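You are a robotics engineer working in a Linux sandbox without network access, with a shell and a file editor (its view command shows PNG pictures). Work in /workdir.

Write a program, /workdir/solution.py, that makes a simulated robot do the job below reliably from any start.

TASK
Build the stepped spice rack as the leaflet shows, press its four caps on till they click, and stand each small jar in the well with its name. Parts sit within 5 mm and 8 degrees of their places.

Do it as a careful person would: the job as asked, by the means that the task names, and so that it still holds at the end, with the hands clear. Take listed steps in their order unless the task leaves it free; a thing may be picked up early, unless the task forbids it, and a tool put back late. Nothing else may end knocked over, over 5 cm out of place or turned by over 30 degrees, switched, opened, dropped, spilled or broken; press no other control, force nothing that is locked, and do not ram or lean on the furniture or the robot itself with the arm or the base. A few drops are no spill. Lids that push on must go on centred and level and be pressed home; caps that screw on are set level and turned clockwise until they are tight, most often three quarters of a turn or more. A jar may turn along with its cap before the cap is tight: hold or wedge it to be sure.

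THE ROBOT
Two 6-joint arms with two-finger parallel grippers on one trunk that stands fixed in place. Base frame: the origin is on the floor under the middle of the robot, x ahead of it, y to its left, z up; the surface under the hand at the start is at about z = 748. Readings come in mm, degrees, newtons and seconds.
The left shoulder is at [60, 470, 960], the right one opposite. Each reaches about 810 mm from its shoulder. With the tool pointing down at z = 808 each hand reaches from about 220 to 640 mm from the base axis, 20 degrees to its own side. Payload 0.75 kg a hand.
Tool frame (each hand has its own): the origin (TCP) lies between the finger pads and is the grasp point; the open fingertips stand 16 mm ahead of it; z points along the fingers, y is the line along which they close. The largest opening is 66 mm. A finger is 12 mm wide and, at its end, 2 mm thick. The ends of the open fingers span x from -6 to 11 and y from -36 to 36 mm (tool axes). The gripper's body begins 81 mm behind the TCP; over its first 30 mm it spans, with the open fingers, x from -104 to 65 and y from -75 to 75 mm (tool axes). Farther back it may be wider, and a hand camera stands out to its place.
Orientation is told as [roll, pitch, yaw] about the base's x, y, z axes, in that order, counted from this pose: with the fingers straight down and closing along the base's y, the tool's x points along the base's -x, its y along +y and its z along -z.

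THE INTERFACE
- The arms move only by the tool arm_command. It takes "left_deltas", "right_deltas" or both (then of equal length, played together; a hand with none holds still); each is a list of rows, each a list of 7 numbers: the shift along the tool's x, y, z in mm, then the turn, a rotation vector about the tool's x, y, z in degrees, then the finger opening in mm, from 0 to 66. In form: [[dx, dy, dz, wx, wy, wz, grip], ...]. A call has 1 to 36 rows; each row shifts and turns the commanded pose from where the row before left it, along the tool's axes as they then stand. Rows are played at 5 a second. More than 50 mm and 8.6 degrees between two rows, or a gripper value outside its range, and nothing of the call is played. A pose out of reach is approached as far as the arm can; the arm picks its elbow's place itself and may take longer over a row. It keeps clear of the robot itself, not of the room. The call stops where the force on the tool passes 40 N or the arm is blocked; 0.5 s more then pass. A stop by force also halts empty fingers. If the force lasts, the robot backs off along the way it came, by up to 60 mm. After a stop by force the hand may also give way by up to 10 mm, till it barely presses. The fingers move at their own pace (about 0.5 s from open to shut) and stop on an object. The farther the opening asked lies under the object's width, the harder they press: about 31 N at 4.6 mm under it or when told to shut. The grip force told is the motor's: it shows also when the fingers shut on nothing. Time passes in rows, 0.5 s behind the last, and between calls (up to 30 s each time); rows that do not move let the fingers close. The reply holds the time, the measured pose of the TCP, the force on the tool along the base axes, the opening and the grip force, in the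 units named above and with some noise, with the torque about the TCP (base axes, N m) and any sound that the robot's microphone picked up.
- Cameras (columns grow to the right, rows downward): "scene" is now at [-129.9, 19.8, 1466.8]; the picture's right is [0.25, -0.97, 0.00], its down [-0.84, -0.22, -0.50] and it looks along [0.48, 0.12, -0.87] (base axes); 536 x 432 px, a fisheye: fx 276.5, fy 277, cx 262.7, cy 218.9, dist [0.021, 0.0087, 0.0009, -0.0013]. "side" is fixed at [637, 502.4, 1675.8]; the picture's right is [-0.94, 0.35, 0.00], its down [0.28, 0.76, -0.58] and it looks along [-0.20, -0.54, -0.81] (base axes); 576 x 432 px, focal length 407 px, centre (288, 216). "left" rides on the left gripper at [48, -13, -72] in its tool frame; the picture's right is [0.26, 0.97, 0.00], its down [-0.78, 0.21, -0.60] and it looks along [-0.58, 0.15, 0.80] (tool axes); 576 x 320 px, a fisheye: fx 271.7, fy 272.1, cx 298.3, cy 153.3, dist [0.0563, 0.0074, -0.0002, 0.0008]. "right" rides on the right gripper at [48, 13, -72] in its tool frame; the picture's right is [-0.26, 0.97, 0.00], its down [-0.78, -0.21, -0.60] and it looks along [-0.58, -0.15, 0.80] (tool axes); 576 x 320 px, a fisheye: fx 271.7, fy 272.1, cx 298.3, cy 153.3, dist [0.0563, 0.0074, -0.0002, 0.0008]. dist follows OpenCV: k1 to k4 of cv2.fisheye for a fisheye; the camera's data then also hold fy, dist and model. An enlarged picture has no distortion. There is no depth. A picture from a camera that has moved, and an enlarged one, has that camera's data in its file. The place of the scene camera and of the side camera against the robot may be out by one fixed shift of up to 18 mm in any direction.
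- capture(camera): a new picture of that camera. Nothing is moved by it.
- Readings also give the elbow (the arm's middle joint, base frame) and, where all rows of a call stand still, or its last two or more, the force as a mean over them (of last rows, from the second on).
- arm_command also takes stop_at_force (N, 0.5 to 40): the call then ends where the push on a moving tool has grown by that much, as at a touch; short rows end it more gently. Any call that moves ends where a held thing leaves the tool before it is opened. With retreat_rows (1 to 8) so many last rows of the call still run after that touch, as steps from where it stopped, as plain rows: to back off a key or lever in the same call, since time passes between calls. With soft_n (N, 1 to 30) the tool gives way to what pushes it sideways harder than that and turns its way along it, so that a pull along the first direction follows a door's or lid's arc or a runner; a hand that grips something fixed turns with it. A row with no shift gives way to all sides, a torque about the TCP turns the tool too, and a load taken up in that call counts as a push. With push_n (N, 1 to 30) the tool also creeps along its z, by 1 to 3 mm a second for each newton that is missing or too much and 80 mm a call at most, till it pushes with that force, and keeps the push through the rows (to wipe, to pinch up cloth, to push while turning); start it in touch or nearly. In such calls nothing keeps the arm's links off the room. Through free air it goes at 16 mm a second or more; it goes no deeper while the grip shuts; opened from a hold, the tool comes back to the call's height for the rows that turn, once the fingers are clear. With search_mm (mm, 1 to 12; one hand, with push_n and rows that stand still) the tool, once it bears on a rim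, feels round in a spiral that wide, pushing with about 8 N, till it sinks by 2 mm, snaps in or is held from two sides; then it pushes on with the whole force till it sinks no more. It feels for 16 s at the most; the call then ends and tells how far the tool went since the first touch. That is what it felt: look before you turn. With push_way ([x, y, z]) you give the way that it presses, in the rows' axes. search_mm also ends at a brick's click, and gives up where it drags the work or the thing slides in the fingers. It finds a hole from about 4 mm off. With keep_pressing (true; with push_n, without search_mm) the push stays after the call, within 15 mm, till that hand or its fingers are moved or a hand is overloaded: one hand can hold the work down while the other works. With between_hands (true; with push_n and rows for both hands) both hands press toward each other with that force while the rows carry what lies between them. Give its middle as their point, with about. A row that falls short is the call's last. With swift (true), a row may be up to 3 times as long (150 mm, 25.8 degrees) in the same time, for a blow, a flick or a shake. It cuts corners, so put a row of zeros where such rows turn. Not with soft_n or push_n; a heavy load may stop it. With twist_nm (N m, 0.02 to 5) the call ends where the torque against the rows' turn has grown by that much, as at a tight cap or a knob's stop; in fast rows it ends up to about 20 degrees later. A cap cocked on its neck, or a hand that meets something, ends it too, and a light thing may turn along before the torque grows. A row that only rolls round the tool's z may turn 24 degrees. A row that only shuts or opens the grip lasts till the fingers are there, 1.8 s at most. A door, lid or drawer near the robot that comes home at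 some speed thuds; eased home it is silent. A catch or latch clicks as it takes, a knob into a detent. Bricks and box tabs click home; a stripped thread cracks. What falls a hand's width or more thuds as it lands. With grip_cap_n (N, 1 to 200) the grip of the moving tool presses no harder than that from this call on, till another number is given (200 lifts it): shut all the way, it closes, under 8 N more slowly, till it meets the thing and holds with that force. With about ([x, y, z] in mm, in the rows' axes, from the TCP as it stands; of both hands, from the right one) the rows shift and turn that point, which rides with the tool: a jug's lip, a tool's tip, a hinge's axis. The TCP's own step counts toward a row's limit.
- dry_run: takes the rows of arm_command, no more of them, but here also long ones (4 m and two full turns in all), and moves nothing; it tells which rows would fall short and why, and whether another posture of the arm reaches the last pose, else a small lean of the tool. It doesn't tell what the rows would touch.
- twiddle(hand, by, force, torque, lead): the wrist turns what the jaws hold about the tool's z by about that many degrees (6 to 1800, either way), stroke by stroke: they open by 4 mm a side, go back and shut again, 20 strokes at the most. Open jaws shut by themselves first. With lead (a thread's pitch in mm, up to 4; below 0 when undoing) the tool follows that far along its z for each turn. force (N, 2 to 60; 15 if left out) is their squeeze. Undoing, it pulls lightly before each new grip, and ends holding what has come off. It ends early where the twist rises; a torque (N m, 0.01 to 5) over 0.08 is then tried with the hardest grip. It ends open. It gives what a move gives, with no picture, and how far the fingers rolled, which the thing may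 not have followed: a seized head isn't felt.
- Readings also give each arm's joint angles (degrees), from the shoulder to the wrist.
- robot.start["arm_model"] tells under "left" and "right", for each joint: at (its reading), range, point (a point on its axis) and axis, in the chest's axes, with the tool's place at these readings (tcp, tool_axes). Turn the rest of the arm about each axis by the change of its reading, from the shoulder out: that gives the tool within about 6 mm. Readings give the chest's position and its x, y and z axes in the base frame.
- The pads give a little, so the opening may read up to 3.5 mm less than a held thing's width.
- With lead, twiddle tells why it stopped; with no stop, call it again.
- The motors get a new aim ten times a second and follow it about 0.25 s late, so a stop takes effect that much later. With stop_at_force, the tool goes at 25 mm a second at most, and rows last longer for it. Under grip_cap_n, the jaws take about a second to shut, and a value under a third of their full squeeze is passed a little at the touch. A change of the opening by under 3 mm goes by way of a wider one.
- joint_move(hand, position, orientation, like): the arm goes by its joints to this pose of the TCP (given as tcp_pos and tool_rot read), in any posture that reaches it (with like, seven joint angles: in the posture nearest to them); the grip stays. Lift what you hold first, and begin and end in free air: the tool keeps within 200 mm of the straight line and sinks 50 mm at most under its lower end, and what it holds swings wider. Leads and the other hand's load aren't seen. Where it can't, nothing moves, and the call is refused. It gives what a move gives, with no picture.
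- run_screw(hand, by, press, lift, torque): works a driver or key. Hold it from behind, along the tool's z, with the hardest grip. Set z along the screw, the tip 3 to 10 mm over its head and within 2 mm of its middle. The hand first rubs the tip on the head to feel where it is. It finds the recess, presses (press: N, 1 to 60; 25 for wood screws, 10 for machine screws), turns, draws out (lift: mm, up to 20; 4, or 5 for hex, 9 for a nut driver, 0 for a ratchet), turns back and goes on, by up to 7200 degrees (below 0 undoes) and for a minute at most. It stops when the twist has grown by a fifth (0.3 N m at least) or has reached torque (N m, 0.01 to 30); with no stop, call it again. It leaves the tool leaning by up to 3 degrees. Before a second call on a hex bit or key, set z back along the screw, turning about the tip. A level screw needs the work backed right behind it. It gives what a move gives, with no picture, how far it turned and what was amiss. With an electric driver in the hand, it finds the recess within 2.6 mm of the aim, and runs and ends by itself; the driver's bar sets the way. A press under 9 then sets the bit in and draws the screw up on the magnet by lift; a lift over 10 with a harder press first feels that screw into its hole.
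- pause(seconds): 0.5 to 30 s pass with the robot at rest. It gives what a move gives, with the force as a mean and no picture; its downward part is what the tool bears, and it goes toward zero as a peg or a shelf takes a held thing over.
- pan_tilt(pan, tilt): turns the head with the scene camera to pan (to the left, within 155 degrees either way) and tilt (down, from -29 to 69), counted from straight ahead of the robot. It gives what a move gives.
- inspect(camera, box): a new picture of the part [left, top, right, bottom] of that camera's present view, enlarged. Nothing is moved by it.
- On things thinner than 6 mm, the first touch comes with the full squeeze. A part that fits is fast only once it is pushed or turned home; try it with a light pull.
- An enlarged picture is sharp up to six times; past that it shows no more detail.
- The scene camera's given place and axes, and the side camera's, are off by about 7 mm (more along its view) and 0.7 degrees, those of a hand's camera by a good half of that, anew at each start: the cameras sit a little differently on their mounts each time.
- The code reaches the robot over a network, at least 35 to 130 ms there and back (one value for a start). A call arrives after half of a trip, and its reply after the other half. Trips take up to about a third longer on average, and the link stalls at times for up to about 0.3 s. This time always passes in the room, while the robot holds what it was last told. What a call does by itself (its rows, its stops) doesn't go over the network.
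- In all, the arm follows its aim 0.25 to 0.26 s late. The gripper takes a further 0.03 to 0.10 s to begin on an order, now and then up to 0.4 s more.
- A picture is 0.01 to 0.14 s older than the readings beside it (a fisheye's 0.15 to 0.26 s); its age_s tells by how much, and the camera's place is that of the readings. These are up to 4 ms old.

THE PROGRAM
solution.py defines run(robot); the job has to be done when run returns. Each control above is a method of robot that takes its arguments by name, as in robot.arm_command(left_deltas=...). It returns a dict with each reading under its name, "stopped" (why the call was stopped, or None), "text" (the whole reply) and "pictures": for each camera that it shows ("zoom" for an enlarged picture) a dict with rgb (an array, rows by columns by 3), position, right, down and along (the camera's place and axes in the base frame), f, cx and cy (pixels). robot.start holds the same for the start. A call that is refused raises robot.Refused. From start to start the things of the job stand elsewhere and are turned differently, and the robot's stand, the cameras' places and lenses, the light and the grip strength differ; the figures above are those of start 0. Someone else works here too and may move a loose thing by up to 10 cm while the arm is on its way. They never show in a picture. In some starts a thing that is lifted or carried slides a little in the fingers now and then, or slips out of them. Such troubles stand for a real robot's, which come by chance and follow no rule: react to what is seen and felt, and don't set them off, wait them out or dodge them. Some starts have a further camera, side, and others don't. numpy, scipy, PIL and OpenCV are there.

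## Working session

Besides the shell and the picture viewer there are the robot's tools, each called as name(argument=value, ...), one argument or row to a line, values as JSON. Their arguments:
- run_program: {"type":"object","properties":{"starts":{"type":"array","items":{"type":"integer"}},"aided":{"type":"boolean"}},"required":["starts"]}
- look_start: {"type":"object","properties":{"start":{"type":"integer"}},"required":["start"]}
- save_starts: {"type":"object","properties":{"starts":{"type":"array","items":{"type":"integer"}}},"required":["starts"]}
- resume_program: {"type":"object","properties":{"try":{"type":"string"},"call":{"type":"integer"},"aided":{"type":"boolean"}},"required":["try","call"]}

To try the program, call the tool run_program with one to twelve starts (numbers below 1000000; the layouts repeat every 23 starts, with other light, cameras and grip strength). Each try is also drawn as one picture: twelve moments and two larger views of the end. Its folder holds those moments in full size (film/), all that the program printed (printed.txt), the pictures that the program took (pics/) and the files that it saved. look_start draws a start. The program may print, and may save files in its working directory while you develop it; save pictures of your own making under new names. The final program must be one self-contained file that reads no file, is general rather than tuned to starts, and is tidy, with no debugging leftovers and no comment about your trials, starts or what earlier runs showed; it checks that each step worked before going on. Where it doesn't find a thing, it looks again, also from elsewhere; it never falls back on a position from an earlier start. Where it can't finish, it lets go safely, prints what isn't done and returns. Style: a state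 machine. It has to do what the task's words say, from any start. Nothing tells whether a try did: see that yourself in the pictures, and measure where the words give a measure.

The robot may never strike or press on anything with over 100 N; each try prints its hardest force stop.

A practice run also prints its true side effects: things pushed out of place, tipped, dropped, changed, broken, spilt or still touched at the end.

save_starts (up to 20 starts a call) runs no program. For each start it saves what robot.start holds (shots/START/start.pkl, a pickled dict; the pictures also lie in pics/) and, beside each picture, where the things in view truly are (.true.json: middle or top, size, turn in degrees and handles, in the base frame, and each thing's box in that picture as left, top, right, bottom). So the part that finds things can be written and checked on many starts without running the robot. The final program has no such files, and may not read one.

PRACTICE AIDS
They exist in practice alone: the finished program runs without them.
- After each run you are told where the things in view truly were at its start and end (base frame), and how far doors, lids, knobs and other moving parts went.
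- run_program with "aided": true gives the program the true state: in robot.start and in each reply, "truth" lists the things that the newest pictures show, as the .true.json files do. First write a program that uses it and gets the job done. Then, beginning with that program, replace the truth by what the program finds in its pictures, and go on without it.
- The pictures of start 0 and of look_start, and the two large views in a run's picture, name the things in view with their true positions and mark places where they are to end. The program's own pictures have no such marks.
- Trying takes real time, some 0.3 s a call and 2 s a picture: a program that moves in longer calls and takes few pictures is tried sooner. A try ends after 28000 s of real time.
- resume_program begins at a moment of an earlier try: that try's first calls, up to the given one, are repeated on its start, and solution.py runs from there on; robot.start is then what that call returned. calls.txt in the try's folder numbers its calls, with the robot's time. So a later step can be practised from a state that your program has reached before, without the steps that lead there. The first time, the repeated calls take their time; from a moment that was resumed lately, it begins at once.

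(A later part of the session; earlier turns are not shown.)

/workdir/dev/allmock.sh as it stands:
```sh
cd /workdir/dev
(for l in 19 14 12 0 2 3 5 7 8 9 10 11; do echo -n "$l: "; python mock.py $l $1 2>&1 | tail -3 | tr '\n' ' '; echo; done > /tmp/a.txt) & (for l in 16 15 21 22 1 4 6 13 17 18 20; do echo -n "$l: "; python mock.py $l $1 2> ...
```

```bash
cd /workdir; cat dev/parts/p10_geometry.py dev/parts/p40_fitting.py; cat dev/build.py
```

```text
import collections
import contextlib
import functools
import itertools
import math
import re
import time

import cv2
import numpy as np
from scipy.optimize import linear_sum_assignment
from scipy.spatial import ConvexHull
from scipy.spatial.transform import Rotation

# ----------------------------------------------------------------------------------------------
# Rigid poses (4 x 4 matrices, millimetres)
# ----------------------------------------------------------------------------------------------

UP = np.array([0.0, 0.0, 1.0])
FINGERS_DOWN = np.diag([-1.0, 1.0, -1.0])


LOGFILE = [None]  # DEV


def log(*words):  # DEV
    if LOGFILE[0]:  # DEV
        print(*words, file=LOGFILE[0], flush=True)  # DEV


def unit(v):
    v = np.asarray(v, float)
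    return v / np.maximum(np.linalg.norm(v, axis=-1, keepdims=True), 1e-12)


def length(v):
    return float(np.linalg.norm(v))


def wrap(degrees):
    return (degrees + 180.0) % 360.0 - 180.0


def rotation(vector):
    """Rotation matrix of a rotation vector in degrees."""
    return cv2.Rodrigues(np.radians(np.asarray(vector, float)))[0]


def rotation_vector(matrix):
    return np.degrees(Rotation.from_matrix(matrix).as_rotvec())


def pose(position=(0, 0, 0), axes=None):
    result = np.eye(4)
    result[:3, 3] = position
    if axes is not None:
        result[:3, :3] = axes
    return result


def flat_pose(x, y, z, yaw):
    return pose((x, y, z), rotation((0, 0, yaw)))


def inverse(frame):
    return pose(-frame[:3, :3].T @ frame[:3, 3], frame[:3, :3].T)


def place(frame, points):
    return np.asarray(points, float) @ frame[:3, :3].T + frame[:3, 3]


def shifted(frame, offset):
    return pose(frame[:3, 3] + offset, frame[:3, :3])


def nudged(frame, twist, centre=None):
    """The frame shifted by twist[:3] and turned by twist[3:] about a centre, in world axes."""
    centre = frame[:3, 3] if centre is None else centre
    turn = rotation(twist[3:])
    return pose(centre + twist[:3] + turn @ (frame[:3, 3] - centre), turn @ frame[:3, :3])


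def twist_between(start, end):
    """The twist for which nudged(start, twist) is end."""
    return np.r_[end[:3, 3] - start[:3, 3], rotation_vector(end[:3, :3] @ start[:3, :3].T)]


def yaw_of(frame):
    return math.degrees(math.atan2(frame[1, 0], frame[0, 0]))


def lean_of(frame):
    """Degrees between the frame's z axis and the vertical."""
    return math.degrees(math.acos(np.clip(frame[2, 2], -1.0, 1.0)))


def tool_axes(heading, tilt=0.0):
    """Fingers down, then tilted forward toward the heading; the hand camera trails behind."""
    return rotation((0, 0, heading)) @ rotation((0, -tilt, 0)) @ FINGERS_DOWN


# ----------------------------------------------------------------------------------------------
# Pictures, and the fitting of known outlines to the edges in them
# ----------------------------------------------------------------------------------------------

class View:
    """One picture with its lens; frame is the camera's pose (x right, y down, z ahead)."""

    def __init__(self, picture, frame=None):
        self.rgb = np.ascontiguousarray(picture["rgb"][:, :, :3])
        self.height, self.width = self.rgb.shape[:2]
        self.focal = np.array([picture["f"], picture.get("fy", picture["f"])], float)
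        self.centre = np.array([picture["cx"], picture["cy"]], float)
        self.fisheye = picture["dist"] if picture.get("model") == "fisheye" else None
        if self.fisheye is None:
            self.centre -= 0.5
        axes = np.array([picture["right"], picture["down"], picture["along"]], float).T
        left, _, right = np.linalg.svd(axes)
        self.told = pose(picture["position"], left @ right)
        self.frame = self.told if frame is None else frame
        self.tone = cv2.GaussianBlur(self.rgb.astype(np.float32) + 24.0, (0, 0), 0.7)
        self.screens = []

    @property
    def position(self):
        return self.frame[:3, 3]

    def project(self, points):
        local = (np.asarray(points, float) - self.position) @ self.frame[:3, :3]
        if self.fisheye is None:
            flat = local[..., :2] / np.maximum(local[..., 2:], 1e-3)
        else:
            radius = np.maximum(np.linalg.norm(local[..., :2], axis=-1, keepdims=True), 1e-9)
            angle = np.arctan2(radius, local[..., 2:])
            bent = angle * np.polyval([*self.fisheye[::-1], 1.0], angle**2)
            flat = local[..., :2] * bent / radius
        return flat * self.focal + self.centre

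    def rays(self, pixels):
        """World directions through pixels of an enlarged picture."""
        flat = (np.asarray(pixels, float) - self.centre) / self.focal
        return unit(np.concatenate([flat, np.ones_like(flat[..., :1])], -1) @ self.frame[:3, :3].T)

    def on_level(self, pixels, z):
        rays = self.rays(pixels)
        return self.position + rays * (z - self.position[2]) / rays[..., 2:]

    def inside(self, pixels, border=3.0):
        return ((pixels[..., 0] > border) & (pixels[..., 0] < self.width - 1 - border)
                & (pixels[..., 1] > border) & (pixels[..., 1] < self.height - 1 - border))

    def sees(self, points, bodies, margin=-0.25):
        """Which points are in the picture and hidden by no body."""
        seen = self.inside(self.project(points))
        for body, grown in [(b, margin) for b in bodies] + self.screens:
            if seen.any():
                into = inverse(body.frame)
                seen[seen] = ~body.shape.blocks(place(into, self.position),
                                                place(into, points[seen]), grown)
        return seen

    def sample(self, image, pixels):
        grid = np.asarray(pixels, np.float32)
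        flat = grid.reshape(-1, grid.shape[-2], 2) if grid.ndim > 2 else grid[None]
        values = cv2.remap(image, flat, None, cv2.INTER_LINEAR, borderMode=cv2.BORDER_REPLICATE)
        return values.reshape(grid.shape[:-1] + image.shape[2:])


def spread(shift=0.0, turn=0.0):
    """Six standard deviations as a matrix that maps unit normal numbers to a twist."""
    return np.diag(np.r_[np.broadcast_to(shift, 3), np.broadcast_to(turn, 3)].astype(float))


def own_spread(frame, shift=0.0, turn=0.0):
    """As spread, along the frame's own axes."""
    return np.kron(np.eye(2), frame[:3, :3]) @ spread(shift, turn)


class Unknown:
    """One rigid displacement to be found, shared by some bodies or views."""

    def __init__(self, members, scatter, centre=None):
        self.members = members if isinstance(members, list) else [members]
        self.scatter = scatter[:, np.abs(scatter).max(axis=0) > 0.0]
        self.centre = self.members[0].position.copy() if centre is None else np.array(centre)
        self.twist = np.zeros(6)
        self.covariance = self.scatter @ self.scatter.T


class Fit:
    """Moves bodies and cameras until the bodies' outlines lie on edges in the pictures."""

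    PITCH = 14.0
    NEAREST = 45.0
    EDGE_CONTRAST = 0.03
    EDGE_NOISE = 0.6

    def __init__(self, views, bodies, unknowns, screens=()):
        self.views, self.bodies, self.unknowns = views, bodies, unknowns
        self.screens = list(bodies) + list(screens)
        self.origin = {m: m.frame for u in unknowns for m in u.members}
        stops = np.cumsum([0] + [u.scatter.shape[1] for u in unknowns])
        self.slots = [slice(a, b) for a, b in zip(stops, stops[1:])]
        self.state = np.zeros(stops[-1])
        self.covariance = np.eye(stops[-1])
        self.owner, self.matched = np.zeros(0, int), np.zeros(0, bool)
        self.random = np.random.default_rng(0)

    def apply(self, state):
        self.state = state
        for member, frame in self.origin.items():
            member.frame = frame
        for unknown, slot in zip(self.unknowns, self.slots):
            unknown.twist = unknown.scatter @ state[slot]
            for member in unknown.members:
                member.frame = nudged(member.frame, unknown.twist, unknown.centre)

    def probes(self, view):
        """Visible outline pieces: pixel, half length, normal, slope by state, and body."""
        points, halves, owner = [], [], []
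        for index, body in enumerate(self.bodies):
            eye = place(inverse(body.frame), view.position)
            local, half = body.shape.outline(eye, view.focal[0], self.PITCH)
            points.append(place(body.frame, local))
            halves.append(half @ body.frame[:3, :3].T)
            owner.append(np.full(len(local), index))
        points, halves, owner = np.vstack(points), np.vstack(halves), np.concatenate(owner)
        keep = view.inside(view.project(points))
        keep &= np.linalg.norm(points - view.position, axis=1) > self.NEAREST
        points, halves, owner = points[keep], halves[keep], owner[keep]
        ends = np.vstack([points - halves, points + halves])
        ends += 1.2 * unit(view.position - ends)
        keep = view.sees(ends, self.screens).reshape(2, -1).all(axis=0)
        points, halves, owner = points[keep], halves[keep], owner[keep]
        pixels = view.project(points)
        along = view.project(points + halves) - pixels
        normal = unit(along[:, ::-1] * (1.0, -1.0))
        gain = np.stack([((view.project(points + step) - pixels) * normal).sum(axis=1) * 100.0
                         for step in np.eye(3) * 0.01], axis=1)
        slope = np.zeros((len(points), len(self.state)))
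        for unknown, slot in zip(self.unknowns, self.slots):
            share = np.array([b in unknown.members for b in self.bodies], float)[owner]
            share -= view in unknown.members
            lever = np.radians(np.cross(points - unknown.centre - unknown.twist[:3], gain))
            slope[:, slot] = share[:, None] * (np.c_[gain, lever] @ unknown.scatter)
        keep = np.linalg.norm(along, axis=1) > 0.7
        return pixels[keep], along[keep], normal[keep], slope[keep], owner[keep]

    def measure(self, reach=None):
        """Edge strength across every visible piece of outline, up to reach pixels away."""
        found = [(view, *self.probes(view)) for view in self.views]
        slope = np.vstack([f[4] for f in found])
        self.owner = np.concatenate([f[5] for f in found])
        self.matched = np.zeros(len(slope), bool)
        if len(slope) < 6:
            return None, None
        if reach is None:
            reach = int(np.clip(2.8 * np.percentile(np.linalg.norm(slope, axis=1), 85), 6, 110))
        across = np.arange(-reach - 1.0, reach + 2.0)[None, None, :, None]
        lengthwise = np.linspace(-1.0, 1.0, 7)[None, :, None, None]
        strengths = []
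        for view, pixels, along, normal, _, _ in found:
            if len(pixels):
                grid = (pixels[:, None, None] + lengthwise * along[:, None, None]
                        + across * normal[:, None, None])
                profile = view.sample(view.tone, grid).mean(axis=1)
                window = np.ones((1, 7))
                level = np.sqrt(cv2.dilate(profile, window) * cv2.erode(profile, window))[:, 1:-1]
                step = np.sqrt((((profile[:, 2:] - profile[:, :-2]) / level / 2) ** 2).mean(axis=2))
                strengths.append(step * view.inside(grid[:, 3, 1:-1], 1.0))
        return slope, np.vstack(strengths)

    def peaks(self, strength):
        """Merit of each local maximum of edge strength (else zero) and its exact offset."""
        before, here, after = strength[:, :-2], strength[:, 1:-1], strength[:, 2:]
        sharp = here - 0.7 * cv2.blur(strength, (9, 1))[:, 1:-1]
        merit = np.where((here >= before) & (here > after) & (sharp > 0.002),
                         sharp / (np.abs(sharp) + self.EDGE_CONTRAST / 3), 0.0)
        shift = 0.5 * (before - after) / np.minimum(before - 2 * here + after, -1e-9)
        middle = (merit.shape[1] - 1) // 2
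        return merit, np.arange(-middle, middle + 1) + np.clip(shift, -0.5, 0.5)

    def search(self, starts):
        """Wide search: many trial displacements, each drawn onto ever nearer edges."""
        slope, strength = self.measure()
        if slope is None:
            return
        merit, offset = self.peaks(strength)
        rows, middle = np.arange(len(slope)), (merit.shape[1] - 1) // 2
        gap = np.arange(-middle, middle + 1)[:, None] - np.arange(-middle, middle + 1)
        trials = np.vstack([np.zeros((1, len(self.state))),
                            self.random.normal(0.0, 1.1, (starts, len(self.state))) - self.state])
        first = min(max(middle / 6.0, 1.5), 9.0)
        for width, survivors in zip(np.geomspace(first, 1.0, 5), (120, 60, 30, 12, 1)):
            bell = np.exp(-0.5 * (gap / width) ** 2)
            mass = merit**2 @ bell
            pull = (merit**2 * offset) @ bell / np.maximum(mass, 1e-9)
            value = mass / (0.35 + mass)
            for refine in range(4):
                moved = trials @ slope.T
                at = np.clip(np.rint(moved).astype(int) + middle, 0, 2 * middle)
                weight = value[rows, at] * (np.abs(moved) <= middle)
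                score = weight.sum(axis=1) - 0.5 * ((trials + self.state) ** 2).sum(axis=1)
                keep = np.argsort(-score)[:survivors if refine == 3 else 200]
                trials, moved, at, weight = trials[keep], moved[keep], at[keep], weight[keep]
                if refine < 3:
                    weight = weight / width**2
                    normal = np.einsum("tp,pi,pj->tij", weight, slope, slope, optimize=True)
                    push = (weight * (pull[rows, at] - moved)) @ slope - trials - self.state
                    normal += np.eye(len(self.state))
                    trials = trials + 1.5 * np.linalg.solve(normal, push[..., None])[..., 0]
        self.apply(self.state + trials[0])

    def polish(self, widths):
        """Weighted least squares on the nearest edges."""
        slope, strength = self.measure(6)
        if slope is None:
            return
        merit, offset = self.peaks(strength)
        rows, change = np.arange(len(slope)), np.zeros(len(self.state))
        for width in widths:
            miss = offset - (slope @ change)[:, None]
            worth = merit * np.exp(-0.5 * (miss / width) ** 2)
            best = worth.argmax(axis=1)
            miss, weight = miss[rows, best], worth[rows, best] / self.EDGE_NOISE**2
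            normal = (slope.T * weight) @ slope + np.eye(len(change))
            change += np.linalg.solve(normal, slope.T @ (weight * miss) - self.state - change)
        self.matched = (np.abs(miss) < 1.2) & (merit[rows, best] > 0.3)
        self.slope, self.covariance = slope, np.linalg.inv(normal)
        self.apply(self.state + change)

    def run(self, starts=1500, rounds=1):
        """Fits from the given poses, and again from poses picked by chance while the fit is poor."""
        best = None
        for number in range(rounds):
            if number:
                self.apply(self.random.normal(0.0, 0.8, len(self.state)))
            if starts:
                self.search(starts)
            self.polish((2.5, 2.0, 1.5, 1.2))
            if best is None or self.evidence() > best[0]:
                best = self.evidence(), self.state
            if self.support()[0] > 0.72:
                break
        self.apply(best[1])
        self.polish((1.2, 1.0, 0.9))
        for unknown, slot in zip(self.unknowns, self.slots):
            unknown.covariance = unknown.scatter @ self.covariance[slot, slot] @ unknown.scatter.T
        return self

    def drop(self, unknown):
        """Takes one displacement back."""
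        state = self.state.copy()
        state[self.slots[self.unknowns.index(unknown)]] = 0.0
        self.apply(state)

    def support(self, *members):
        """The share of the visible outline that lies on edges, and how many pieces do."""
        chosen = self.matched[np.array([body in members or not members
                                        for body in self.bodies])[self.owner]]
        return (float(chosen.mean()) if len(chosen) else 0.0), int(chosen.sum())

    def weakest(self, unknown):
        """The support among those pieces that tell most about the least supported displacement."""
        if not self.matched.any():
            return 0.0
        slope = self.slope[:, self.slots[self.unknowns.index(unknown)]]
        told, borne = slope.T @ slope, slope[self.matched].T @ slope[self.matched]
        prior = np.eye(len(told))
        return float(np.linalg.eigvals(np.linalg.solve(told + prior, borne + prior)).real.min())

    def bears_out(self, unknown):
        share, count = self.support(*unknown.members)
        return share > 0.5 and count >= 6 and self.weakest(unknown) > 0.2

    def merit(self, unknown):
        """Ranks rival poses of some bodies."""
        share, count = self.support(*unknown.members)
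        return share * count / (count + 1.0) + 0.5 * self.weakest(unknown)

    def better_pose(self, unknown, frames):
        """The pose, fitted from one of these, that suits a body clearly better than its own."""
        body = unknown.members[0]
        own, others = body.frame, [other for other in self.screens if other is not body]
        best = self.merit(unknown) + 0.1, None
        log("      own %.2f" % best[0], "%.2f %d w%.2f" % (*self.support(body), self.weakest(unknown)))
        for frame in frames:
            body.frame = frame
            rival = Unknown(body, unknown.scatter, unknown.centre)
            fit = Fit(self.views, [body], [rival], others).run(200)
            log("      rival %.2f" % fit.merit(rival), "%.2f %d w%.2f" % (*fit.support(), fit.weakest(rival)), twist_between(own, body.frame).round(1).tolist()) if fit.merit(rival) > best[0] - 0.2 else 0  # DEV
            if fit.merit(rival) > best[0]:
                best = fit.merit(rival), body.frame
        body.frame = own
        return best[1]

    def evidence(self):
        """Ranks rival fits of the same pictures."""
        return self.matched.sum() - 0.5 * len(self.matched) - 0.2 * self.state @ self.state


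"""parts -> /workdir/solution.py (or the path given), without the development lines"""
import ast,glob,re,sys
HEAD='''"""Builds the stepped spice rack as its leaflet shows, and stands each jar in its well.

The head camera finds the parts, and the hand cameras measure each part and its seat from close by,
calibrating the arms as they go. A planner picks the hand, the hold and any hand-over. The state
machine at the end of the file fetches, mounts and checks one part after another.
"""

'''
text='\n\n'.join(open(f).read().strip('\n')+'\n' for f in sorted(glob.glob('/workdir/dev/parts/p*.py')))
text=''.join(l for l in text.splitlines(True) if not l.rstrip().endswith('# DEV'))
lines=text.split('\n'); drop=set()
for node in ast.walk(ast.parse(text)):
    if isinstance(node,ast.Expr) and isinstance(node.value,ast.Call) and getattr(node.value.func,'id','')=='log':
        drop|=set(range(node.lineno-1,node.end_lineno))
text='\n'.join(l for i,l in enumerate(lines) if i not in drop)
text=re.sub(r'\n{4,}','\n\n\n',text); text=re.sub(r'\n\n\n(    )',r'\n\n\1',text)
text=HEAD+text
ast.parse(text); assert not re.search(r'(?<![\w.])log\(',text) and 'DEV' not in text
out=sys.argv[1] if len(sys.argv)>1 else '/workdir/solution.py'
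open(out,'w').write(text)
print(out,text.count('\n'),'lines; long:',[i+1 for i,l in enumerate(text.split('\n')) if len(l)>100])
```

```bash
cd /workdir; cat dev/parts/p55_plan.py dev/parts/p57_finder.py
```

```text
# ----------------------------------------------------------------------------------------------
# Searching pictures for a shape that may be anywhere
# ----------------------------------------------------------------------------------------------

class Plan:
    """The edges in pictures taken from one place, redrawn as a map at the board's level."""

    STEP, TURNS, CELL = 1.5, 8, 60
    HIDDEN = 0.3

    def __init__(self, views, low, high):
        self.views, self.eye, self.low = views, views[0].position, np.array(low, float)
        xs, ys = (np.arange(a, b, self.STEP) for a, b in zip(low, high))
        grid = np.stack(np.broadcast_arrays(xs[:, None], ys, BOARD_TOP), axis=-1)
        slopes, best = np.zeros((2, len(xs), len(ys), 3), np.float32), np.full(grid.shape[:2], 3.0)
        for view in views:
            pixels = view.project(grid)
            inset = np.minimum(pixels, (view.width - 1, view.height - 1) - pixels).min(axis=2)
            tone, better = np.log(view.sample(view.tone, pixels)), inset > best
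            for axis in (0, 1):
                slopes[axis][better] = cv2.Scharr(tone, -1, axis, 1 - axis, scale=1 / 32)[better]
            best = np.maximum(best, inset)
        power = [((slopes[0] * math.cos(a) + slopes[1] * math.sin(a)) ** 2).mean(axis=2)
                 for a in np.arange(self.TURNS) * math.pi / self.TURNS]
        self.edges = np.zeros((self.TURNS, len(xs), len(ys)), np.float32)
        for turn, edges in enumerate(self.edges):
            clear = np.sqrt(np.maximum(power[turn] - power[turn - self.TURNS // 2], 0.0))
            clear = np.maximum(clear - 0.7 * cv2.blur(clear, (9, 9)), 0.0)
            edges[:] = cv2.dilate(clear / (clear + 0.015), np.ones((3, 3)))
        self.veil = np.where(best > 3.0, -np.inf, np.inf).astype(np.float32)
        for body, margin in views[0].screens:
            self.cover(body, margin)

    def spots(self, points):
        """Map cells on which the points fall, and by how much their height magnifies them."""
        scale = (self.eye[2] - BOARD_TOP) / np.maximum(self.eye[2] - points[:, 2:], 5.0)
        return (self.eye[:2] + (points[:, :2] - self.eye[:2]) * scale - self.low) / self.STEP, scale

    def cover(self, body, margin=1.5, wholly=False):
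        """Notes below which height a known body hides things, or blanks its place out wholly."""
        for corners in body.shape.corners():
            points = place(body.frame, corners)
            hull = ConvexHull(points).equations
            (top, left), (bottom, right) = (np.clip(end(self.spots(points)[0], axis=0) + pad, 0,
                                                    self.veil.shape).astype(int)
                                            for end, pad in ((np.min, -3), (np.max, 4)))
            cells = np.mgrid[top:bottom, left:right].transpose(1, 2, 0) * self.STEP + self.low
            rays = np.concatenate([cells, np.full_like(cells[..., :1], BOARD_TOP)], -1) - self.eye
            rate = rays @ hull[:, :3].T + 1e-9
            share = (margin - hull[:, :3] @ self.eye - hull[:, 3]) / rate
            enter = np.where(rate < 0.0, share, -np.inf).max(axis=2)
            hit = enter < np.where(rate > 0.0, share, np.inf).min(axis=2)
            veil = self.veil[top:bottom, left:right]
            veil[hit] = np.inf if wholly else np.maximum(veil, self.eye[2] + enter * rays[..., 2])[hit]

    def open_share(self, body):
        """How much of a body's outline is neither hidden nor blanked out."""
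        points = self.outline(body.shape, body.frame, 60)[0]
        cells = np.clip(np.rint(self.spots(points)[0]), 0, np.array(self.veil.shape) - 1).astype(int)
        return float((self.veil[cells[:, 0], cells[:, 1]] < points[:, 2] - 4.0).mean())

    def outline(self, shape, frame, pieces):
        """Middles and ends of the pieces of outline that face the camera."""
        eye = place(inverse(frame), self.eye)
        extent = length(np.subtract(*shape.bounds()))
        points, halves = shape.outline(eye, length(eye), 3.0 * extent / pieces)
        seen = ~shape.blocks(eye, points, -0.25)
        return place(frame, points[seen]), place(frame, (points + halves)[seen])

    def scores(self, shape, frame, offsets, pieces):
        """The mean edge strength under the outline, with the frame moved by each pair of offsets."""
        points, ends = self.outline(shape, frame, pieces)
        spots, scale = self.spots(points)
        along = self.spots(ends)[0] - spots
        turn = np.rint(np.arctan2(along[:, 0], -along[:, 1]) * self.TURNS / math.pi).astype(int)
        rows, columns = (np.clip(np.rint(spots[:, [axis]] + scale * offsets[axis] / self.STEP), 0,
                                 self.veil.shape[axis] - 1).astype(int) for axis in (0, 1))
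        cells = rows[:, :, None] * self.veil.shape[1] + columns[:, None, :]
        found = self.edges.take(cells + (turn % self.TURNS * self.veil.size)[:, None, None])
        found[self.veil.take(cells) > np.float32(points[:, 2, None, None] - 4.0)] = self.HIDDEN
        return found.mean(axis=0)

    def search(self, shape, rests, low, high, count, pitch=3.0, pieces=40):
        """The likeliest poses between low and high, of those that rests give at x = y = 0."""
        ticks = [np.arange(a, b, pitch) for a, b in zip(low, high)]
        found = []
        for xs, ys in itertools.product(*(np.array_split(t, math.ceil(len(t) / self.CELL))
                                          for t in ticks)):
            middle = np.array([xs.mean(), ys.mean(), 0.0])
            offsets = xs - middle[0], ys - middle[1]
            scores = np.array([self.scores(shape, shifted(rest, middle), offsets, pieces)
                               for rest in rests])
            top = scores.max(axis=0)
            for i, j in zip(*np.nonzero(top >= cv2.dilate(top, np.ones((5, 5))))):
                found.append((top[i, j], rests[scores[:, i, j].argmax()], (xs[i], ys[j], 0.0)))
        found.sort(key=lambda entry: -entry[0])
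        return [shifted(rest, offset) for _, rest, offset in found[:count]]
# ----------------------------------------------------------------------------------------------
# Finding and naming the parts
# ----------------------------------------------------------------------------------------------

BENCH_LOW, BENCH_HIGH = np.array([200.0, -680.0]), np.array([850.0, 680.0])
TABLE_LOW, TABLE_HIGH = np.array([-200.0, -610.0]), np.array([380.0, 610.0])
PALETTE = {"salt": (203, 199, 209), "paprika": (134, 37, 31), "dill": (80, 113, 53),
           "turmeric": (196, 160, 31), "pepper": (39, 36, 36), "cinnamon": (91, 54, 35),
           "poppy": (65, 91, 129), "curry": (183, 100, 29), "sumac": (85, 42, 75),
           "rose": (205, 133, 152)}
WELLS = {"light shelf": ("salt", "paprika", "dill", "turmeric", "pepper"),
         "dark shelf": ("cinnamon", "poppy", "curry", "sumac", "rose")}
STOCK = {"plinth": ["plinth"], "leaflet": ["leaflet"], "shelf": list(WELLS), "rail": ["rail"],
         "side": ["side"] * 2, "jar": list(PALETTE), "cap": ["cap"] * 4}


def disc(radius, count=40):
    """Points spread evenly over a disc in the x-y plane."""
    number = np.arange(count) + 0.5
    return radius * np.sqrt(number / count)[:, None] * np.c_[np.cos(2.4 * number),
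                                                             np.sin(2.4 * number), 0.0 * number]


def colour_at(views, points, bodies, percentile=50):
    """The median colour of the points in the view that sees most of them, or None."""
    seen, view = max(((v.sees(points, bodies, -1.0), v) for v in views), key=lambda s: s[0].sum())
    if seen.sum() < 4:
        return None
    return np.percentile(view.sample(view.rgb, view.project(points[seen])), percentile, axis=0)


def colour_gap(colour, expected):
    """Squared difference of hue and, more leniently, of brightness; about 1 for a fair match."""
    gap = np.log((np.asarray(colour) + 12.0) / (np.asarray(expected) + 12.0))
    return ((gap - gap.mean()) ** 2).sum() / 0.15**2 + gap.mean() ** 2 / 0.45**2


def resting_poses(kind):
    """The ways in which a part may rest at x = y = 0 on the board."""
    def turned(rest, first, last, step):
        return [flat_pose(0, 0, BOARD_TOP, yaw) @ rest for yaw in np.arange(first, last, step)]

    def on_side(radius, height):
        return pose((-height / 2, 0, radius), rotation((0, 90, 0)))

    upright = np.eye(4)
    if kind == "shelf":
        return [rest for roll in (-9, 0, 9)
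                for rest in turned(pose((0, 0, -abs(roll) / 3), rotation((0, roll, 0))), 0, 180, 3)]
    if kind == "rail":
        return turned(upright, 0, 180, 2)
    if kind == "jar":
        return turned(upright, 0, 1, 1) + turned(on_side(JAR_RADIUS, JAR_HEIGHT), 0, 360, 7.5)
    if kind == "cap":
        return turned(upright, 0, 1, 1) + turned(on_side(CAP_RADIUS, CAP_HEIGHT), 0, 360, 30)
    if kind == "side":
        return turned(upright, 0, 360, 4)
    return turned(upright, -30, 30, 1.5)


def level_under(board, point):
    """Height of the board or the table at a point."""
    inside = (np.abs(place(inverse(board.frame), point)[..., :2]) < BOARD_HALF).all(axis=-1)
    return np.where(inside, BOARD_TOP, TABLE_TOP)


def find_board(views):
    """Finds the board and the plinth, and sets the views' camera right by their known sizes."""
    plan, found = Plan(views, BENCH_LOW, BENCH_HIGH), []
    for kind, yaws in (("plinth", np.arange(-15, 16, 1.5)), ("board", np.arange(-8, 8.1, 0.5))):
        rises = [found[0].position[2]] if found else BOARD_TOP + np.arange(-18.0, 31.0, 6.0)
        rests = [flat_pose(0, 0, z, yaw) for z in rises for yaw in yaws]
        found.append(Part(kind, plan.search(SHAPES[kind], rests, (330, -220), (720, 220), 1,
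                                            pieces=80)[0]))
    for thing in found + views:
        thing.frame = shifted(thing.frame, (0, 0, BOARD_TOP - rises[0]))
    unknowns = [Unknown(views, spread(6.0, 0.6))]
    unknowns += [Unknown(part, spread((5, 5, 0), (0, 0, 0.7))) for part in found]
    fit = Fit(views, found, unknowns).run(4000)
    return found[1] if min(fit.support(part)[0] for part in found) > 0.4 else None


def label_contrast(view, frame, parts):
    """How much brighter the middle of the plinth's face toward -x is than the rest, or None."""
    middle, ends = (place(frame, [(-88.5, way * y, z) for y in ys for way in (1, -1)
                                  for z in (4, 7, 10, 13, 16)])
                    for ys in (range(2, 46, 4), range(60, 150, 10)))
    label, plain = colour_at([view], middle, parts, 70), colour_at([view], ends, parts)
    height = length(np.subtract(*view.project(place(frame, [(-88, 0, 0), (-88, 0, PLINTH_HEIGHT)]))))
    if label is None or plain is None or height < 10.0:
        return None
    return math.log((label[1] + 2.0) / (plain[1] + 2.0))


class Finder:
    """Looks for parts that are not yet known, in pictures taken from one place."""

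    ENOUGH = {"plinth": 0.65, "leaflet": 0.45, "side": 0.62, "shelf": 0.7, "rail": 0.65,
              "jar": 0.55, "cap": 0.5}

    def __init__(self, views, known, witnesses=(), low=BENCH_LOW, high=BENCH_HIGH):
        self.views = list(views) + [view for view in witnesses if view not in views]
        self.known = list(known)
        self.board = next(part for part in known if part.kind == "board")
        self.low = np.maximum(low, self.board.position[:2] + TABLE_LOW)
        self.high = np.minimum(high, self.board.position[:2] + TABLE_HIGH)
        self.plan = Plan(views, self.low - 160.0, self.high + 160.0)
        for part in known:
            if part is not self.board:
                self.cover(part)

    def cover(self, part):
        """Small and printed parts are blanked out, lest their edges be taken for another part."""
        self.plan.cover(part, wholly=part.kind in ("leaflet", "shelf", "jar", "cap"))

    def seeing(self, part):
        corners = place(part.frame, np.vstack(part.shape.corners()))
        return [view for view in self.views if view.inside(view.project(corners), -20.0).any()
                and length(part.middle - view.position) < 2.0 * view.focal[0]]

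    def settle(self, part):
        """Fits a part's pose to the pictures; tells how well its outline is borne out."""
        views = self.seeing(part)
        if not views:
            return 0.0
        if part.kind == "shelf":
            along_ray = np.r_[10.0 * unit(part.middle - self.plan.eye), 0.0, 0.0, 0.0]
            scatter = np.c_[own_spread(part.frame, 3.0, (1.5, 5.0, 1.0)), along_ray]
        elif part.kind == "rail":
            scatter = own_spread(part.frame, (2.5, 10.0, 0.5), (0.0, 0.0, 1.2))
        elif part.kind == "side":
            scatter = own_spread(part.frame, (2.5, 3.5, 0.5), (2.0, 0.0, 1.2))
        else:
            scatter = part.doubt((2.5, 2.5, 0.5), (0.0, 0.0, 6.0 if part.round else 1.2))[1]
        fit = Fit(views, [part], [Unknown(part, scatter, part.middle)], self.known)
        share, count = fit.run(0 if part.round else 300).support()
        if part.kind == "shelf" and share > 0.5:
            self.bring_to_rest(part)
            fit = Fit(views, [part], [Unknown(part, scatter[:, :6] / 2, part.middle)], self.known)
            share, count = fit.run(0).support()
        return share * count / (count + 3.0)

    def bring_to_rest(self, part):
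        """Slides a part along the line of sight until it touches the board or the table."""
        ray = (part.middle - self.plan.eye) / (self.plan.eye[2] - part.middle[2])
        for _ in range(3):
            points = place(part.frame, box_points(*part.shape.bounds(), 7.0))
            gap = np.percentile(points[:, 2] - level_under(self.board, points), 1.0)
            part.frame = shifted(part.frame, 0.8 * gap * ray)

    def colour(self, part, points, hidden_by_itself=True):
        bodies = self.known + [part] * hidden_by_itself
        return colour_at(self.views, place(part.frame, points), bodies)

    def facing(self, part, radius, heights):
        """Points on the wall of a round part that face the camera."""
        eye = place(inverse(part.frame), self.plan.eye)
        angles = math.atan2(eye[1], eye[0]) + np.linspace(-0.6, 0.6, 5)
        return np.array([(radius * math.cos(a), radius * math.sin(a), z)
                         for a in angles for z in heights])

    def misfits(self, part):
        """For each name that the part might have, how badly its colours fit; 1 is fair."""
        if part.kind == "cap":
            colour = self.colour(part, self.facing(part, CAP_RADIUS, (4, 7, 10, 13)))
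            return {} if colour is None else {"cap": colour_gap(np.maximum(colour, 28), (28,) * 3)}
        if part.kind == "jar":
            gain, glare = (0.36, 6.0) if part.upright else (0.45, 20.0)
            seen = [(self.colour(part, self.facing(part, 19.0, range(8, 45, 8))), gain, glare)]
            if part.upright:
                seen.append((self.colour(part, disc(15.0) + (0, 0, JAR_HEIGHT)), 1.0, 0.0))
            seen = [entry for entry in seen if entry[0] is not None]
            return {name: np.mean([colour_gap(colour, gain * np.array(tint) + glare)
                                   for colour, gain, glare in seen])
                    for name, tint in PALETTE.items() if seen}
        if part.kind == "shelf":
            return self.read_wells(part)
        return {part.kind: 0.0}

    def read_wells(self, shelf):
        """Tells the shelves apart by their labels, and turns the first name to the left."""
        colours = [self.colour(shelf, disc(12.0) + (0, well * WELL_PITCH, SHELF_THICKNESS))
                   for well in range(2, -3, -1)]
        seen = [well for well, colour in enumerate(colours) if colour is not None]
        if len(seen) < 3:
            return {}
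        found = np.array([colours[well] for well in seen])
        found = (found - found.mean(axis=1, keepdims=True) * 0.6)
        options = []
        for (name, wells), way in itertools.product(WELLS.items(), (1, -1)):
            printed = np.array([PALETTE[spice] for spice in wells[::way]], float)[seen]
            printed = (printed - printed.mean(axis=1, keepdims=True) * 0.6)
            likeness = unit((found - found.mean(axis=0)).ravel()) @ unit(
                (printed - printed.mean(axis=0)).ravel())
            options.append((likeness, name, way))
        likeness, name, way = max(options)
        shelf.note = np.round(sorted(o[0] for o in options)[2:], 2)
        if way < 0:
            shelf.frame = shelf.frame @ flat_pose(0, 0, 0, 180)
        return {name: (1.0 - likeness) / 0.15}

    def candidates(self, kind, count):
        """Parts of a kind wherever the edges suggest one, on the board or on the table."""
        low = self.low + (kind == "leaflet") * np.array([2 * BOARD_HALF[0], 0.0])
        pitch, pieces = (3.0, 24) if kind in ("jar", "cap") else (4.0, 50)
        frames = self.plan.search(SHAPES[kind], resting_poses(kind), low, self.high, count, pitch,
                                  pieces)
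        return [part for frame in frames for part in self.levels(kind, frame)]

    def levels(self, kind, frame):
        """The parts, on the board or on the table, that look like one at this pose."""
        lowest = place(frame, np.vstack(SHAPES[kind].corners()))[:, 2].min()
        if kind == "cap" and lean_of(frame) > 30.0:
            yield from self.levels(kind, flat_pose(*place(frame, SHAPES[kind].middle)[:2], lowest, 0))
        ray = (frame[:3, 3] - self.plan.eye) / (self.plan.eye[2] - frame[2, 3])
        for level in (BOARD_TOP, TABLE_TOP):
            rise = level - (lowest if kind != "shelf" else frame[2, 3])
            part = Part(kind, shifted(frame, -rise * ray))
            if level in level_under(self.board, part.middle + disc(8.0, 8)):
                yield part

    def merit(self, part, names):
        share = self.settle(part) - 0.6 * max(0.7 - self.plan.open_share(part), 0.0)
        if share < 0.35 or any(part.overlaps(other) for other in self.known):
            return 0.0
        part.misfits = self.misfits(part)
        misfit = min([value for name, value in part.misfits.items() if name in names], default=50)
        part.why = share, misfit
        unlikely = part.kind == "cap" and not part.upright
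        return share - 0.05 * max(misfit - 1.5, 0.0) - 0.1 * unlikely

    def choose(self, candidates, names):
        """Takes the best candidates that agree with each other, up to one for each name."""
        found, rated = [], [(self.merit(part, names), part) for part in candidates]
        while rated and len(found) < len(names):
            merit, part = max(rated, key=lambda entry: entry[0])
            part.merit = merit  # DEV
            if merit < self.ENOUGH[part.kind]:
                break
            found.append(part)
            self.known.append(part)
            self.cover(part)
            rated = [(self.merit(other, names) if length(other.middle - part.middle) < 130.0
                      else merit, other) for merit, other in rated
                     if merit > 0.0 and other is not part]
        self.rest = sorted(rated, key=lambda e: -e[0])[:2]  # DEV
        if found:
            costs = [[part.misfits.get(name, 50.0) for name in names] for part in found]
            for row, column in zip(*linear_sum_assignment(np.sqrt(costs))):
                found[row].name = names[column]
        return found

    def find(self, kind, names):
        return self.choose(self.candidates(kind, 12 + 5 * len(names)), names)
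```

```bash
cd /workdir; sleep 420; cat v/allmock.txt; cat /tmp/a.txt /tmp/b.txt | cut -c1-160
```

```text
19:     solids = [np.vstack(place(part.frame, corners) + around * part.loose)                                                               ^^^^^^^^^^|14: Not done: right cap of the dark shelf, rail, rose jar, sumac jar, curry jar, poppy jar, cinnamon jar, pepper jar, turmeric jar, dill jar, paprika |12: left: cap [ 357. -112.  748.] 0 pick 0.4 put None [] left: cap [473. 100. 760.] 0 pick 0.1 put None [('plinth', 21)] left: cap [ 595. -130.  760.]|0:     solids = [np.vstack(place(part.frame, corners) + around * part.loose)                                                               ^^^^^^^^^^ |2:     solids = [np.vstack(place(part.frame, corners) + around * part.loose)                                                               ^^^^^^^^^^ |3:     solids = [np.vstack(place(part.frame, corners) + around * part.loose)                                                               ^^^^^^^^^^ |5:     solids = [np.vstack(place(part.frame, corners) + around * part.loose)                                                               ^^^^^^^^^^ |7:     solids = [np.vstack(place(part.frame, corners) + around * part.loose)                                                               ^^^^^^^^^^ |8:     solids = [np.vstack(place(part.frame, corners) + around * part.loose)                                                               ^^^^^^^^^^ |9:     solids = [np.vstack(place(part.frame, corners) + around * part.loose)                                                               ^^^^^^^^^^ |10:     solids = [np.vstack(place(part.frame, corners) + around * part.loose)                                                               ^^^^^^^^^^|11: ok 282 |16: ok 324 |15:     solids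 = [np.vstack(place(part.frame, corners) + around * part.loose)                                                               ^^^^^^^^^^|21:     solids = [np.vstack(place(part.frame, corners) + around * part.loose)                                                               ^^^^^^^^^^|22: ok 296 |1:     solids = [np.vstack(place(part.frame, corners) + around * part.loose)                                                               ^^^^^^^^^^ |4:     solids = [np.vstack(place(part.frame, corners) + around * part.loose)                                                               ^^^^^^^^^^ |6:     solids = [np.vstack(place(part.frame, corners) + around * part.loose)                                                               ^^^^^^^^^^ |13:     solids = [np.vstack(place(part.frame, corners) + around * part.loose)                                                               ^^^^^^^^^^|17:     solids = [np.vstack(place(part.frame, corners) + around * part.loose)                                                               ^^^^^^^^^^|18:     solids = [np.vstack(place(part.frame, corners) + around * part.loose)                                                               ^^^^^^^^^^|20:     solids = [np.vstack(place(part.frame, corners) + around * part.loose)                                                               ^^^^^^^^^^|19:     solids = [np.vstack(place(part.frame, corners) + around * part.loose)                                                               ^^^^^^^^^^ Attribute
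14: Not done: right cap of the dark shelf, rail, rose jar, sumac jar, curry jar, poppy jar, cinnamon jar, pepper jar, turmeric jar, dill jar, paprika jar, salt 
12: left: cap [ 357. -112.  748.] 0 pick 0.4 put None [] left: cap [473. 100. 760.] 0 pick 0.1 put None [('plinth', 21)] left: cap [ 595. -130.  760.] 0 pick 1.
0:     solids = [np.vstack(place(part.frame, corners) + around * part.loose)                                                               ^^^^^^^^^^ AttributeE
2:     solids = [np.vstack(place(part.frame, corners) + around * part.loose)                                                               ^^^^^^^^^^ AttributeE
3:     solids = [np.vstack(place(part.frame, corners) + around * part.loose)                                                               ^^^^^^^^^^ AttributeE
5:     solids = [np.vstack(place(part.frame, corners) + around * part.loose)                                                               ^^^^^^^^^^ AttributeE
7:     solids = [np.vstack(place(part.frame, corners) + around * part.loose)                                                               ^^^^^^^^^^ AttributeE
8:     solids = [np.vstack(place(part.frame, corners) + around * part.loose)                                                               ^^^^^^^^^^ AttributeE
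9:     solids = [np.vstack(place(part.frame, corners) + around * part.loose)                                                               ^^^^^^^^^^ AttributeE
10:     solids = [np.vstack(place(part.frame, corners) + around * part.loose)                                                               ^^^^^^^^^^ Attribute
11: The rack is built and filled. 282 
16: The rack is built and filled. 324 
15:     solids = [np.vstack(place(part.frame, corners) + around * part.loose)                                                               ^^^^^^^^^^ Attribute
21:     solids = [np.vstack(place(part.frame, corners) + around * part.loose)                                                               ^^^^^^^^^^ Attribute
22: The rack is built and filled. 296 
1:     solids = [np.vstack(place(part.frame, corners) + around * part.loose)                                                               ^^^^^^^^^^ AttributeE
4:     solids = [np.vstack(place(part.frame, corners) + around * part.loose)                                                               ^^^^^^^^^^ AttributeE
6:     solids = [np.vstack(place(part.frame, corners) + around * part.loose)                                                               ^^^^^^^^^^ AttributeE
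13:     solids = [np.vstack(place(part.frame, corners) + around * part.loose)                                                               ^^^^^^^^^^ Attribute
17:     solids = [np.vstack(place(part.frame, corners) + around * part.loose)                                                               ^^^^^^^^^^ Attribute
18:     solids = [np.vstack(place(part.frame, corners) + around * part.loose)                                                               ^^^^^^^^^^ Attribute
20:     solids = [np.vstack(place(part.frame, corners) + around * part.loose)                                                               ^^^^^^^^^^ Attribute
```

```bash
cd /workdir/dev; cat mock.py; python mock.py 0 2>&1 | tail -20
```

```text
"""smoke test of the state machine with an ideal robot (no pictures)"""
from data import *
import sys,types,random
LOGFILE[0]=open('/tmp/mock%s.txt'%sys.argv[1],'w')
class R(FakeRobot):
    def __init__(s):
        super().__init__(); s.calls=0; s.leans=0
    def reply(s,arm,aim,text=''):
        q=arm.linkage.solve(aim); q=q-arm.lead(q,np.zeros(6)); T=arm.linkage.forward(q); s.calls+=1
        w=arm.opening
        if w==0 and B.transfer and B.transfer.grasp.width: w=B.transfer.grasp.width-2
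        if STATE[0]=='press': text='heard: snap' if 'lean' in [f.name for f in __import__('traceback').extract_stack()] else ''
        h=arm.hand
        return {h+'_tool_rot':Rotation.from_matrix(T[:3,:3]@FINGERS_DOWN).as_euler('xyz',degrees=True),h+'_tcp_pos':T[:3,3],h+'_width':w,h+'_wrist_force':[0,0,0],'stopped':None,'text':text,'time_s':s.calls}
    def joint_move(s,hand,position,orientation,like):
        arm=B.world.arms[hand=='right']; return s.reply(arm,pose(position,Rotation.from_euler('xyz',orientation,degrees=True).as_matrix()@FINGERS_DOWN))
    def arm_command(s,**kw):
        out={}
        [out.update(r) for r in list(map(lambda arm: s.reply(arm,arm.aim),[a for a in B.world.arms if a.hand+'_deltas' in kw]))]
        return out
STATE=[None]; Arm.FRICTION=Arm.FRICTION*1e-3; Arm.LOADED_FRICTION=Arm.LOADED_FRICTION*0; Arm.GIVE=Arm.GIVE*1e-3
def cp(self,state): state=getattr(state,'func',state); STATE[0]=state.__name__; log('['+state.__name__+']')
Builder.checkpoint=cp; Builder.felt_height=lambda s:0.0
def look(self,arm,doubts=(),head=None,rivals=None):
    if arm.held: arm.held.frame=arm.load
    if random.random()<P: return None
    return types.SimpleNamespace(doubted=[],views=[])
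World.look=look; World.follow_rack=lambda s,v:False; World.refresh=lambda s,v,p:[]
def discover(self,*a):
    for p in ALL:
        if p not in self.parts: self.parts.append(p)
World.discover=discover; World.sift=discover; World.screened=lambda s,v:v; World.calibrate=lambda s,a,b:[]
P=float(sys.argv[2]) if len(sys.argv)>2 else 0
r=R(); B=Builder(r); W=B.world; W.parts=layout(int(sys.argv[1]))
W.parts=[p for p in W.parts if p.kind!='cap' or p.upright]
while W.missing('cap'):
    c=Part('cap',np.eye(4)); F=[f for f in Planner(W.arms,c,W.obstacles()+[Body(Shape().box((-140,-200,0),(140,200,20)),W.one('plinth').frame)]).free_places([Body(Shape().drum(0,0,50,0,30),p.frame) for p in W.loose()]) if f[0,3]<600]
    c.frame=F[len(F)*len(W.missing('cap'))//5]; W.parts.append(c)
ALL=list(W.parts); W.one('plinth').seated=np.eye(4)
W.head=types.SimpleNamespace(zoom=lambda *a:None,tiles=lambda:[])
for a in W.arms: a.swing(a.parking)
B.run(B.choose); print(r.calls)
if B.seat and B.candidates()+[p for p in ALL if p.name==B.seat.name and not p.mounted]:
    for p in [p for p in ALL if p.name==B.seat.name and not p.mounted]:
        pl=Planner(W.arms,p,W.obstacles(p)); a=pl.easiest([p.frame]); b=pl.easiest([B.goal])
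        print('left:',p.name,p.position.round(),round(lean_of(p.frame)),'pick',a and round(a.cost,1),'put',b and round(b.cost,1),[(o.name,round(float(o.shape.distance(place(inverse(o.frame),[p.middle]))[0]))) for o in W.obstacles(p) if o.shape.distance(place(inverse(o.frame),[p.middle]))[0]<60 and o.kind!='board'])
Traceback (most recent call last):
  File "/workdir/dev/mock.py", line 37, in <module>
    c=Part('cap',np.eye(4)); F=[f for f in Planner(W.arms,c,W.obstacles()+[Body(Shape().box((-140,-200,0),(140,200,20)),W.one('plinth').frame)]).free_places([Body(Shape().drum(0,0,50,0,30),p.frame) for p in W.loose()]) if f[0,3]<600]
                                           ~~~~~~~^^^^^^^^^^^^^^^^^^^^^^^^^^^^^^^^^^^^^^^^^^^^^^^^^^^^^^^^^^^^^^^^^^^^^^^^^^^^^^^^^^^^^^^^^^^^^^
  File "/workdir/dev/parts/p70_planning.py", line 149, in __init__
    self.terrain = Terrain(others, berth=berth)
                   ~~~~~~~^^^^^^^^^^^^^^^^^^^^^
  File "/workdir/dev/parts/p70_planning.py", line 40, in __init__
    solids = [np.vstack(place(part.frame, corners) + around * part.loose)
                                                              ^^^^^^^^^^
AttributeError: 'Body' object has no attribute 'loose'
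```

```bash
cd /workdir/dev; sed -i 's/^STATE=\[None\];/Body.loose=False; STATE=[None];/' mock.py; grep -v "^\[" /tmp/mock14.txt | head -70 | cut -c1-170; tail -5 /tmp/a.txt | head -0; python mock.py 14 | tail -3
```

```text
STEP left side cost 5.2 [('left', 591.0, 240.0)] grasp [14.  0. 59.] tilt 20
  before closing [ 0. -0.  0.  0.  0. -0.]
  width 8.0
  hover miss 0 [[0.0, 0.0, 0.0], [0.0, 0.0, 0.0]]
  felt [[-0.0, -0.0, 5.5], [-0.0, -0.0, 5.5]]
  IN? True [[-0.0, -0.0, 5.5], [-0.0, -0.0, 5.5]]
  sunk [[-0.0, 0.0, -1.5], [-0.0, 0.0, -1.5]]
  STAYS [[0.0, 0.0, 0.0], [0.0, 0.0, 0.0]]
STEP right side cost 16.5 [('right', 396.0, -51.0), ('right', 591.0, -50.0)] grasp [42.  0. 66.] tilt 50
  before closing [-0. -0.  0.  0. -0.  0.]
  width 8.0
STEP right side cost 9.0 [('right', 591.0, -50.0)] grasp [-12.   0.  70.] tilt 50
  before closing [ 0.  0.  0. -0.  0.  0.]
  width 8.0
  hover miss 0 [[0.0, -0.0, 0.0], [0.0, -0.0, 0.0]]
  felt [[-0.0, 0.0, 5.5], [-0.0, 0.0, 5.5]]
  IN? True [[-0.0, 0.0, 5.5], [-0.0, 0.0, 5.5]]
  sunk [[-0.0, -0.0, -1.5], [-0.0, -0.0, -1.5]]
  STAYS [[0.0, 0.0, 0.0], [0.0, 0.0, 0.0]]
site 0 0 56
site 25 0 21
site 41 0 17
site 30 10 17
site 30 -10 18
DRAW [-41.   0.   0.   0.   0.   0.] [(np.float64(0.19753086419753085), array([14.,  0., 59.])), (np.float64(2.899617579453346), array([-12.,   0.,  70.]))]
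  left to go [0. 0. 0. 0. 0. 0.]
STEP light shelf cost 5.3 [('left', 508.0, 95.0)] grasp [ 0. 18. 20.] tilt 10
  before closing [ 0.  0.  0. -0.  0. -0.]
  width 54.0
  hover miss 1 [[0.0, 0.0, 0.0], [0.0, 0.0, 0.0]]
  felt [[-0.0, 0.0, 16.0], [-0.0, 0.0, 16.0]]
  IN? True [[-0.0, 0.0, 16.0], [-0.0, 0.0, 16.0]]
  sunk [[-0.0, 0.0, -1.5], [-0.0, 0.0, -1.5]]
  STAYS [[0.0, 0.0, 0.0], [0.0, 0.0, 0.0]]
STEP dark shelf cost 13.6 [('left', 556.0, 429.0), ('left', 571.0, 95.0)] grasp [  0. -24.  18.] tilt 20
  before closing [-0.  0.  0. -0. -0.  0.]
  width 54.0
STEP dark shelf cost 7.4 [('left', 571.0, 95.0)] grasp [-0. 61. 20.] tilt 20
  before closing [ 0. -0.  0.  0.  0. -0.]
  width 54.0
  hover miss 1 [[0.0, 0.0, 0.0], [0.0, 0.0, 0.0]]
  felt [[-0.0, 0.0, 16.0], [0.0, 0.0, 16.0]]
  IN? True [[-0.0, 0.0, 16.0], [0.0, 0.0, 16.0]]
  sunk [[-0.0, 0.0, -1.5], [-0.0, 0.0, -1.5]]
  STAYS [[0.0, 0.0, 0.0], [0.0, 0.0, 0.0]]
STEP left cap of the light shelf cost 12.2 [('right', 381.0, 9.0), ('left', 508.0, 240.0)] grasp [ 0.  0. 23.] tilt 10
  before closing [ 0. -0.  0.  0.  0. -0.]
  width 16.0
STEP left cap of the light shelf cost 5.8 [('left', 508.0, 240.0)] grasp [ 2.  0. 23.] tilt 10
  before closing [ 0. -0.  0.  0.  0.  0.]
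  width 16.0
  hover miss 0 [[-0.0, -0.0, -0.0]]
  felt [[-0.0, 0.0, -0.0]]
  IN? True [[-0.0, 0.0, -0.0]]
  STAYS [[0.0, 0.0, 0.0]]
PRESS left cap of the light shelf left 0.0 {}
  press 8.0 [-0.    0.   -0.01] [0 0 0]
STEP right cap of the light shelf cost 6.0 [('right', 508.0, -50.0)] grasp [ 0.  0. 23.] tilt 20
  before closing [ 0.  0.  0. -0.  0.  0.]
  width 16.0
  hover miss 0 [[-0.0, -0.0, -0.0]]
  felt [[-0.0, -0.0, -0.0]]
  IN? True [[-0.0, -0.0, -0.0]]
  STAYS [[0.0, 0.0, 0.0]]
PRESS right cap of the light shelf right 0.4 {'snap': 1}
  press 8.0 [-0.   -0.   -0.01] [0 0 0]
STEP left cap of the dark shelf cost 12.5 [('right', 381.0, 9.0), ('left', 571.0, 240.0)] grasp [ 0.  0. 23.] tilt 10
  before closing [ 0. -0.  0.  0.  0. -0.]
  width 16.0
STEP left cap of the dark shelf cost 5.8 [('left', 571.0, 240.0)] grasp [ 2.  0. 23.] tilt 10
Not done: right cap of the dark shelf, rail, rose jar, sumac jar, curry jar, poppy jar, cinnamon jar, pepper jar, turmeric jar, dill jar, paprika jar, salt jar
149
left: cap [ 556. -336.  748.] 0 pick None put 0.9 [('dill', 55), ('poppy', 55), ('curry', 60), ('sumac', 45)]
```

```bash
cd /workdir/dev; tail -42 /tmp/mock14.txt | cut -c1-170; (bash allmock.sh > ../v/allmock.txt 2>&1 &)
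```

```text
  press 8.0 [-0.    0.   -0.01] [0 0 0]
[choose]
[make_way]
[choose]
[make_way]
[choose]
[make_way]
[lose]
[search]
[choose]
[make_way]
[lose]
[search]
[choose]
[make_way]
[lose]
[search]
[choose]
[make_way]
[lose]
[search]
[choose]
[make_way]
[lose]
[search]
[choose]
[make_way]
[lose]
[search]
[choose]
[make_way]
[lose]
[search]
[choose]
[make_way]
[lose]
[search]
[choose]
[make_way]
[lose]
[search]
[finish]
```

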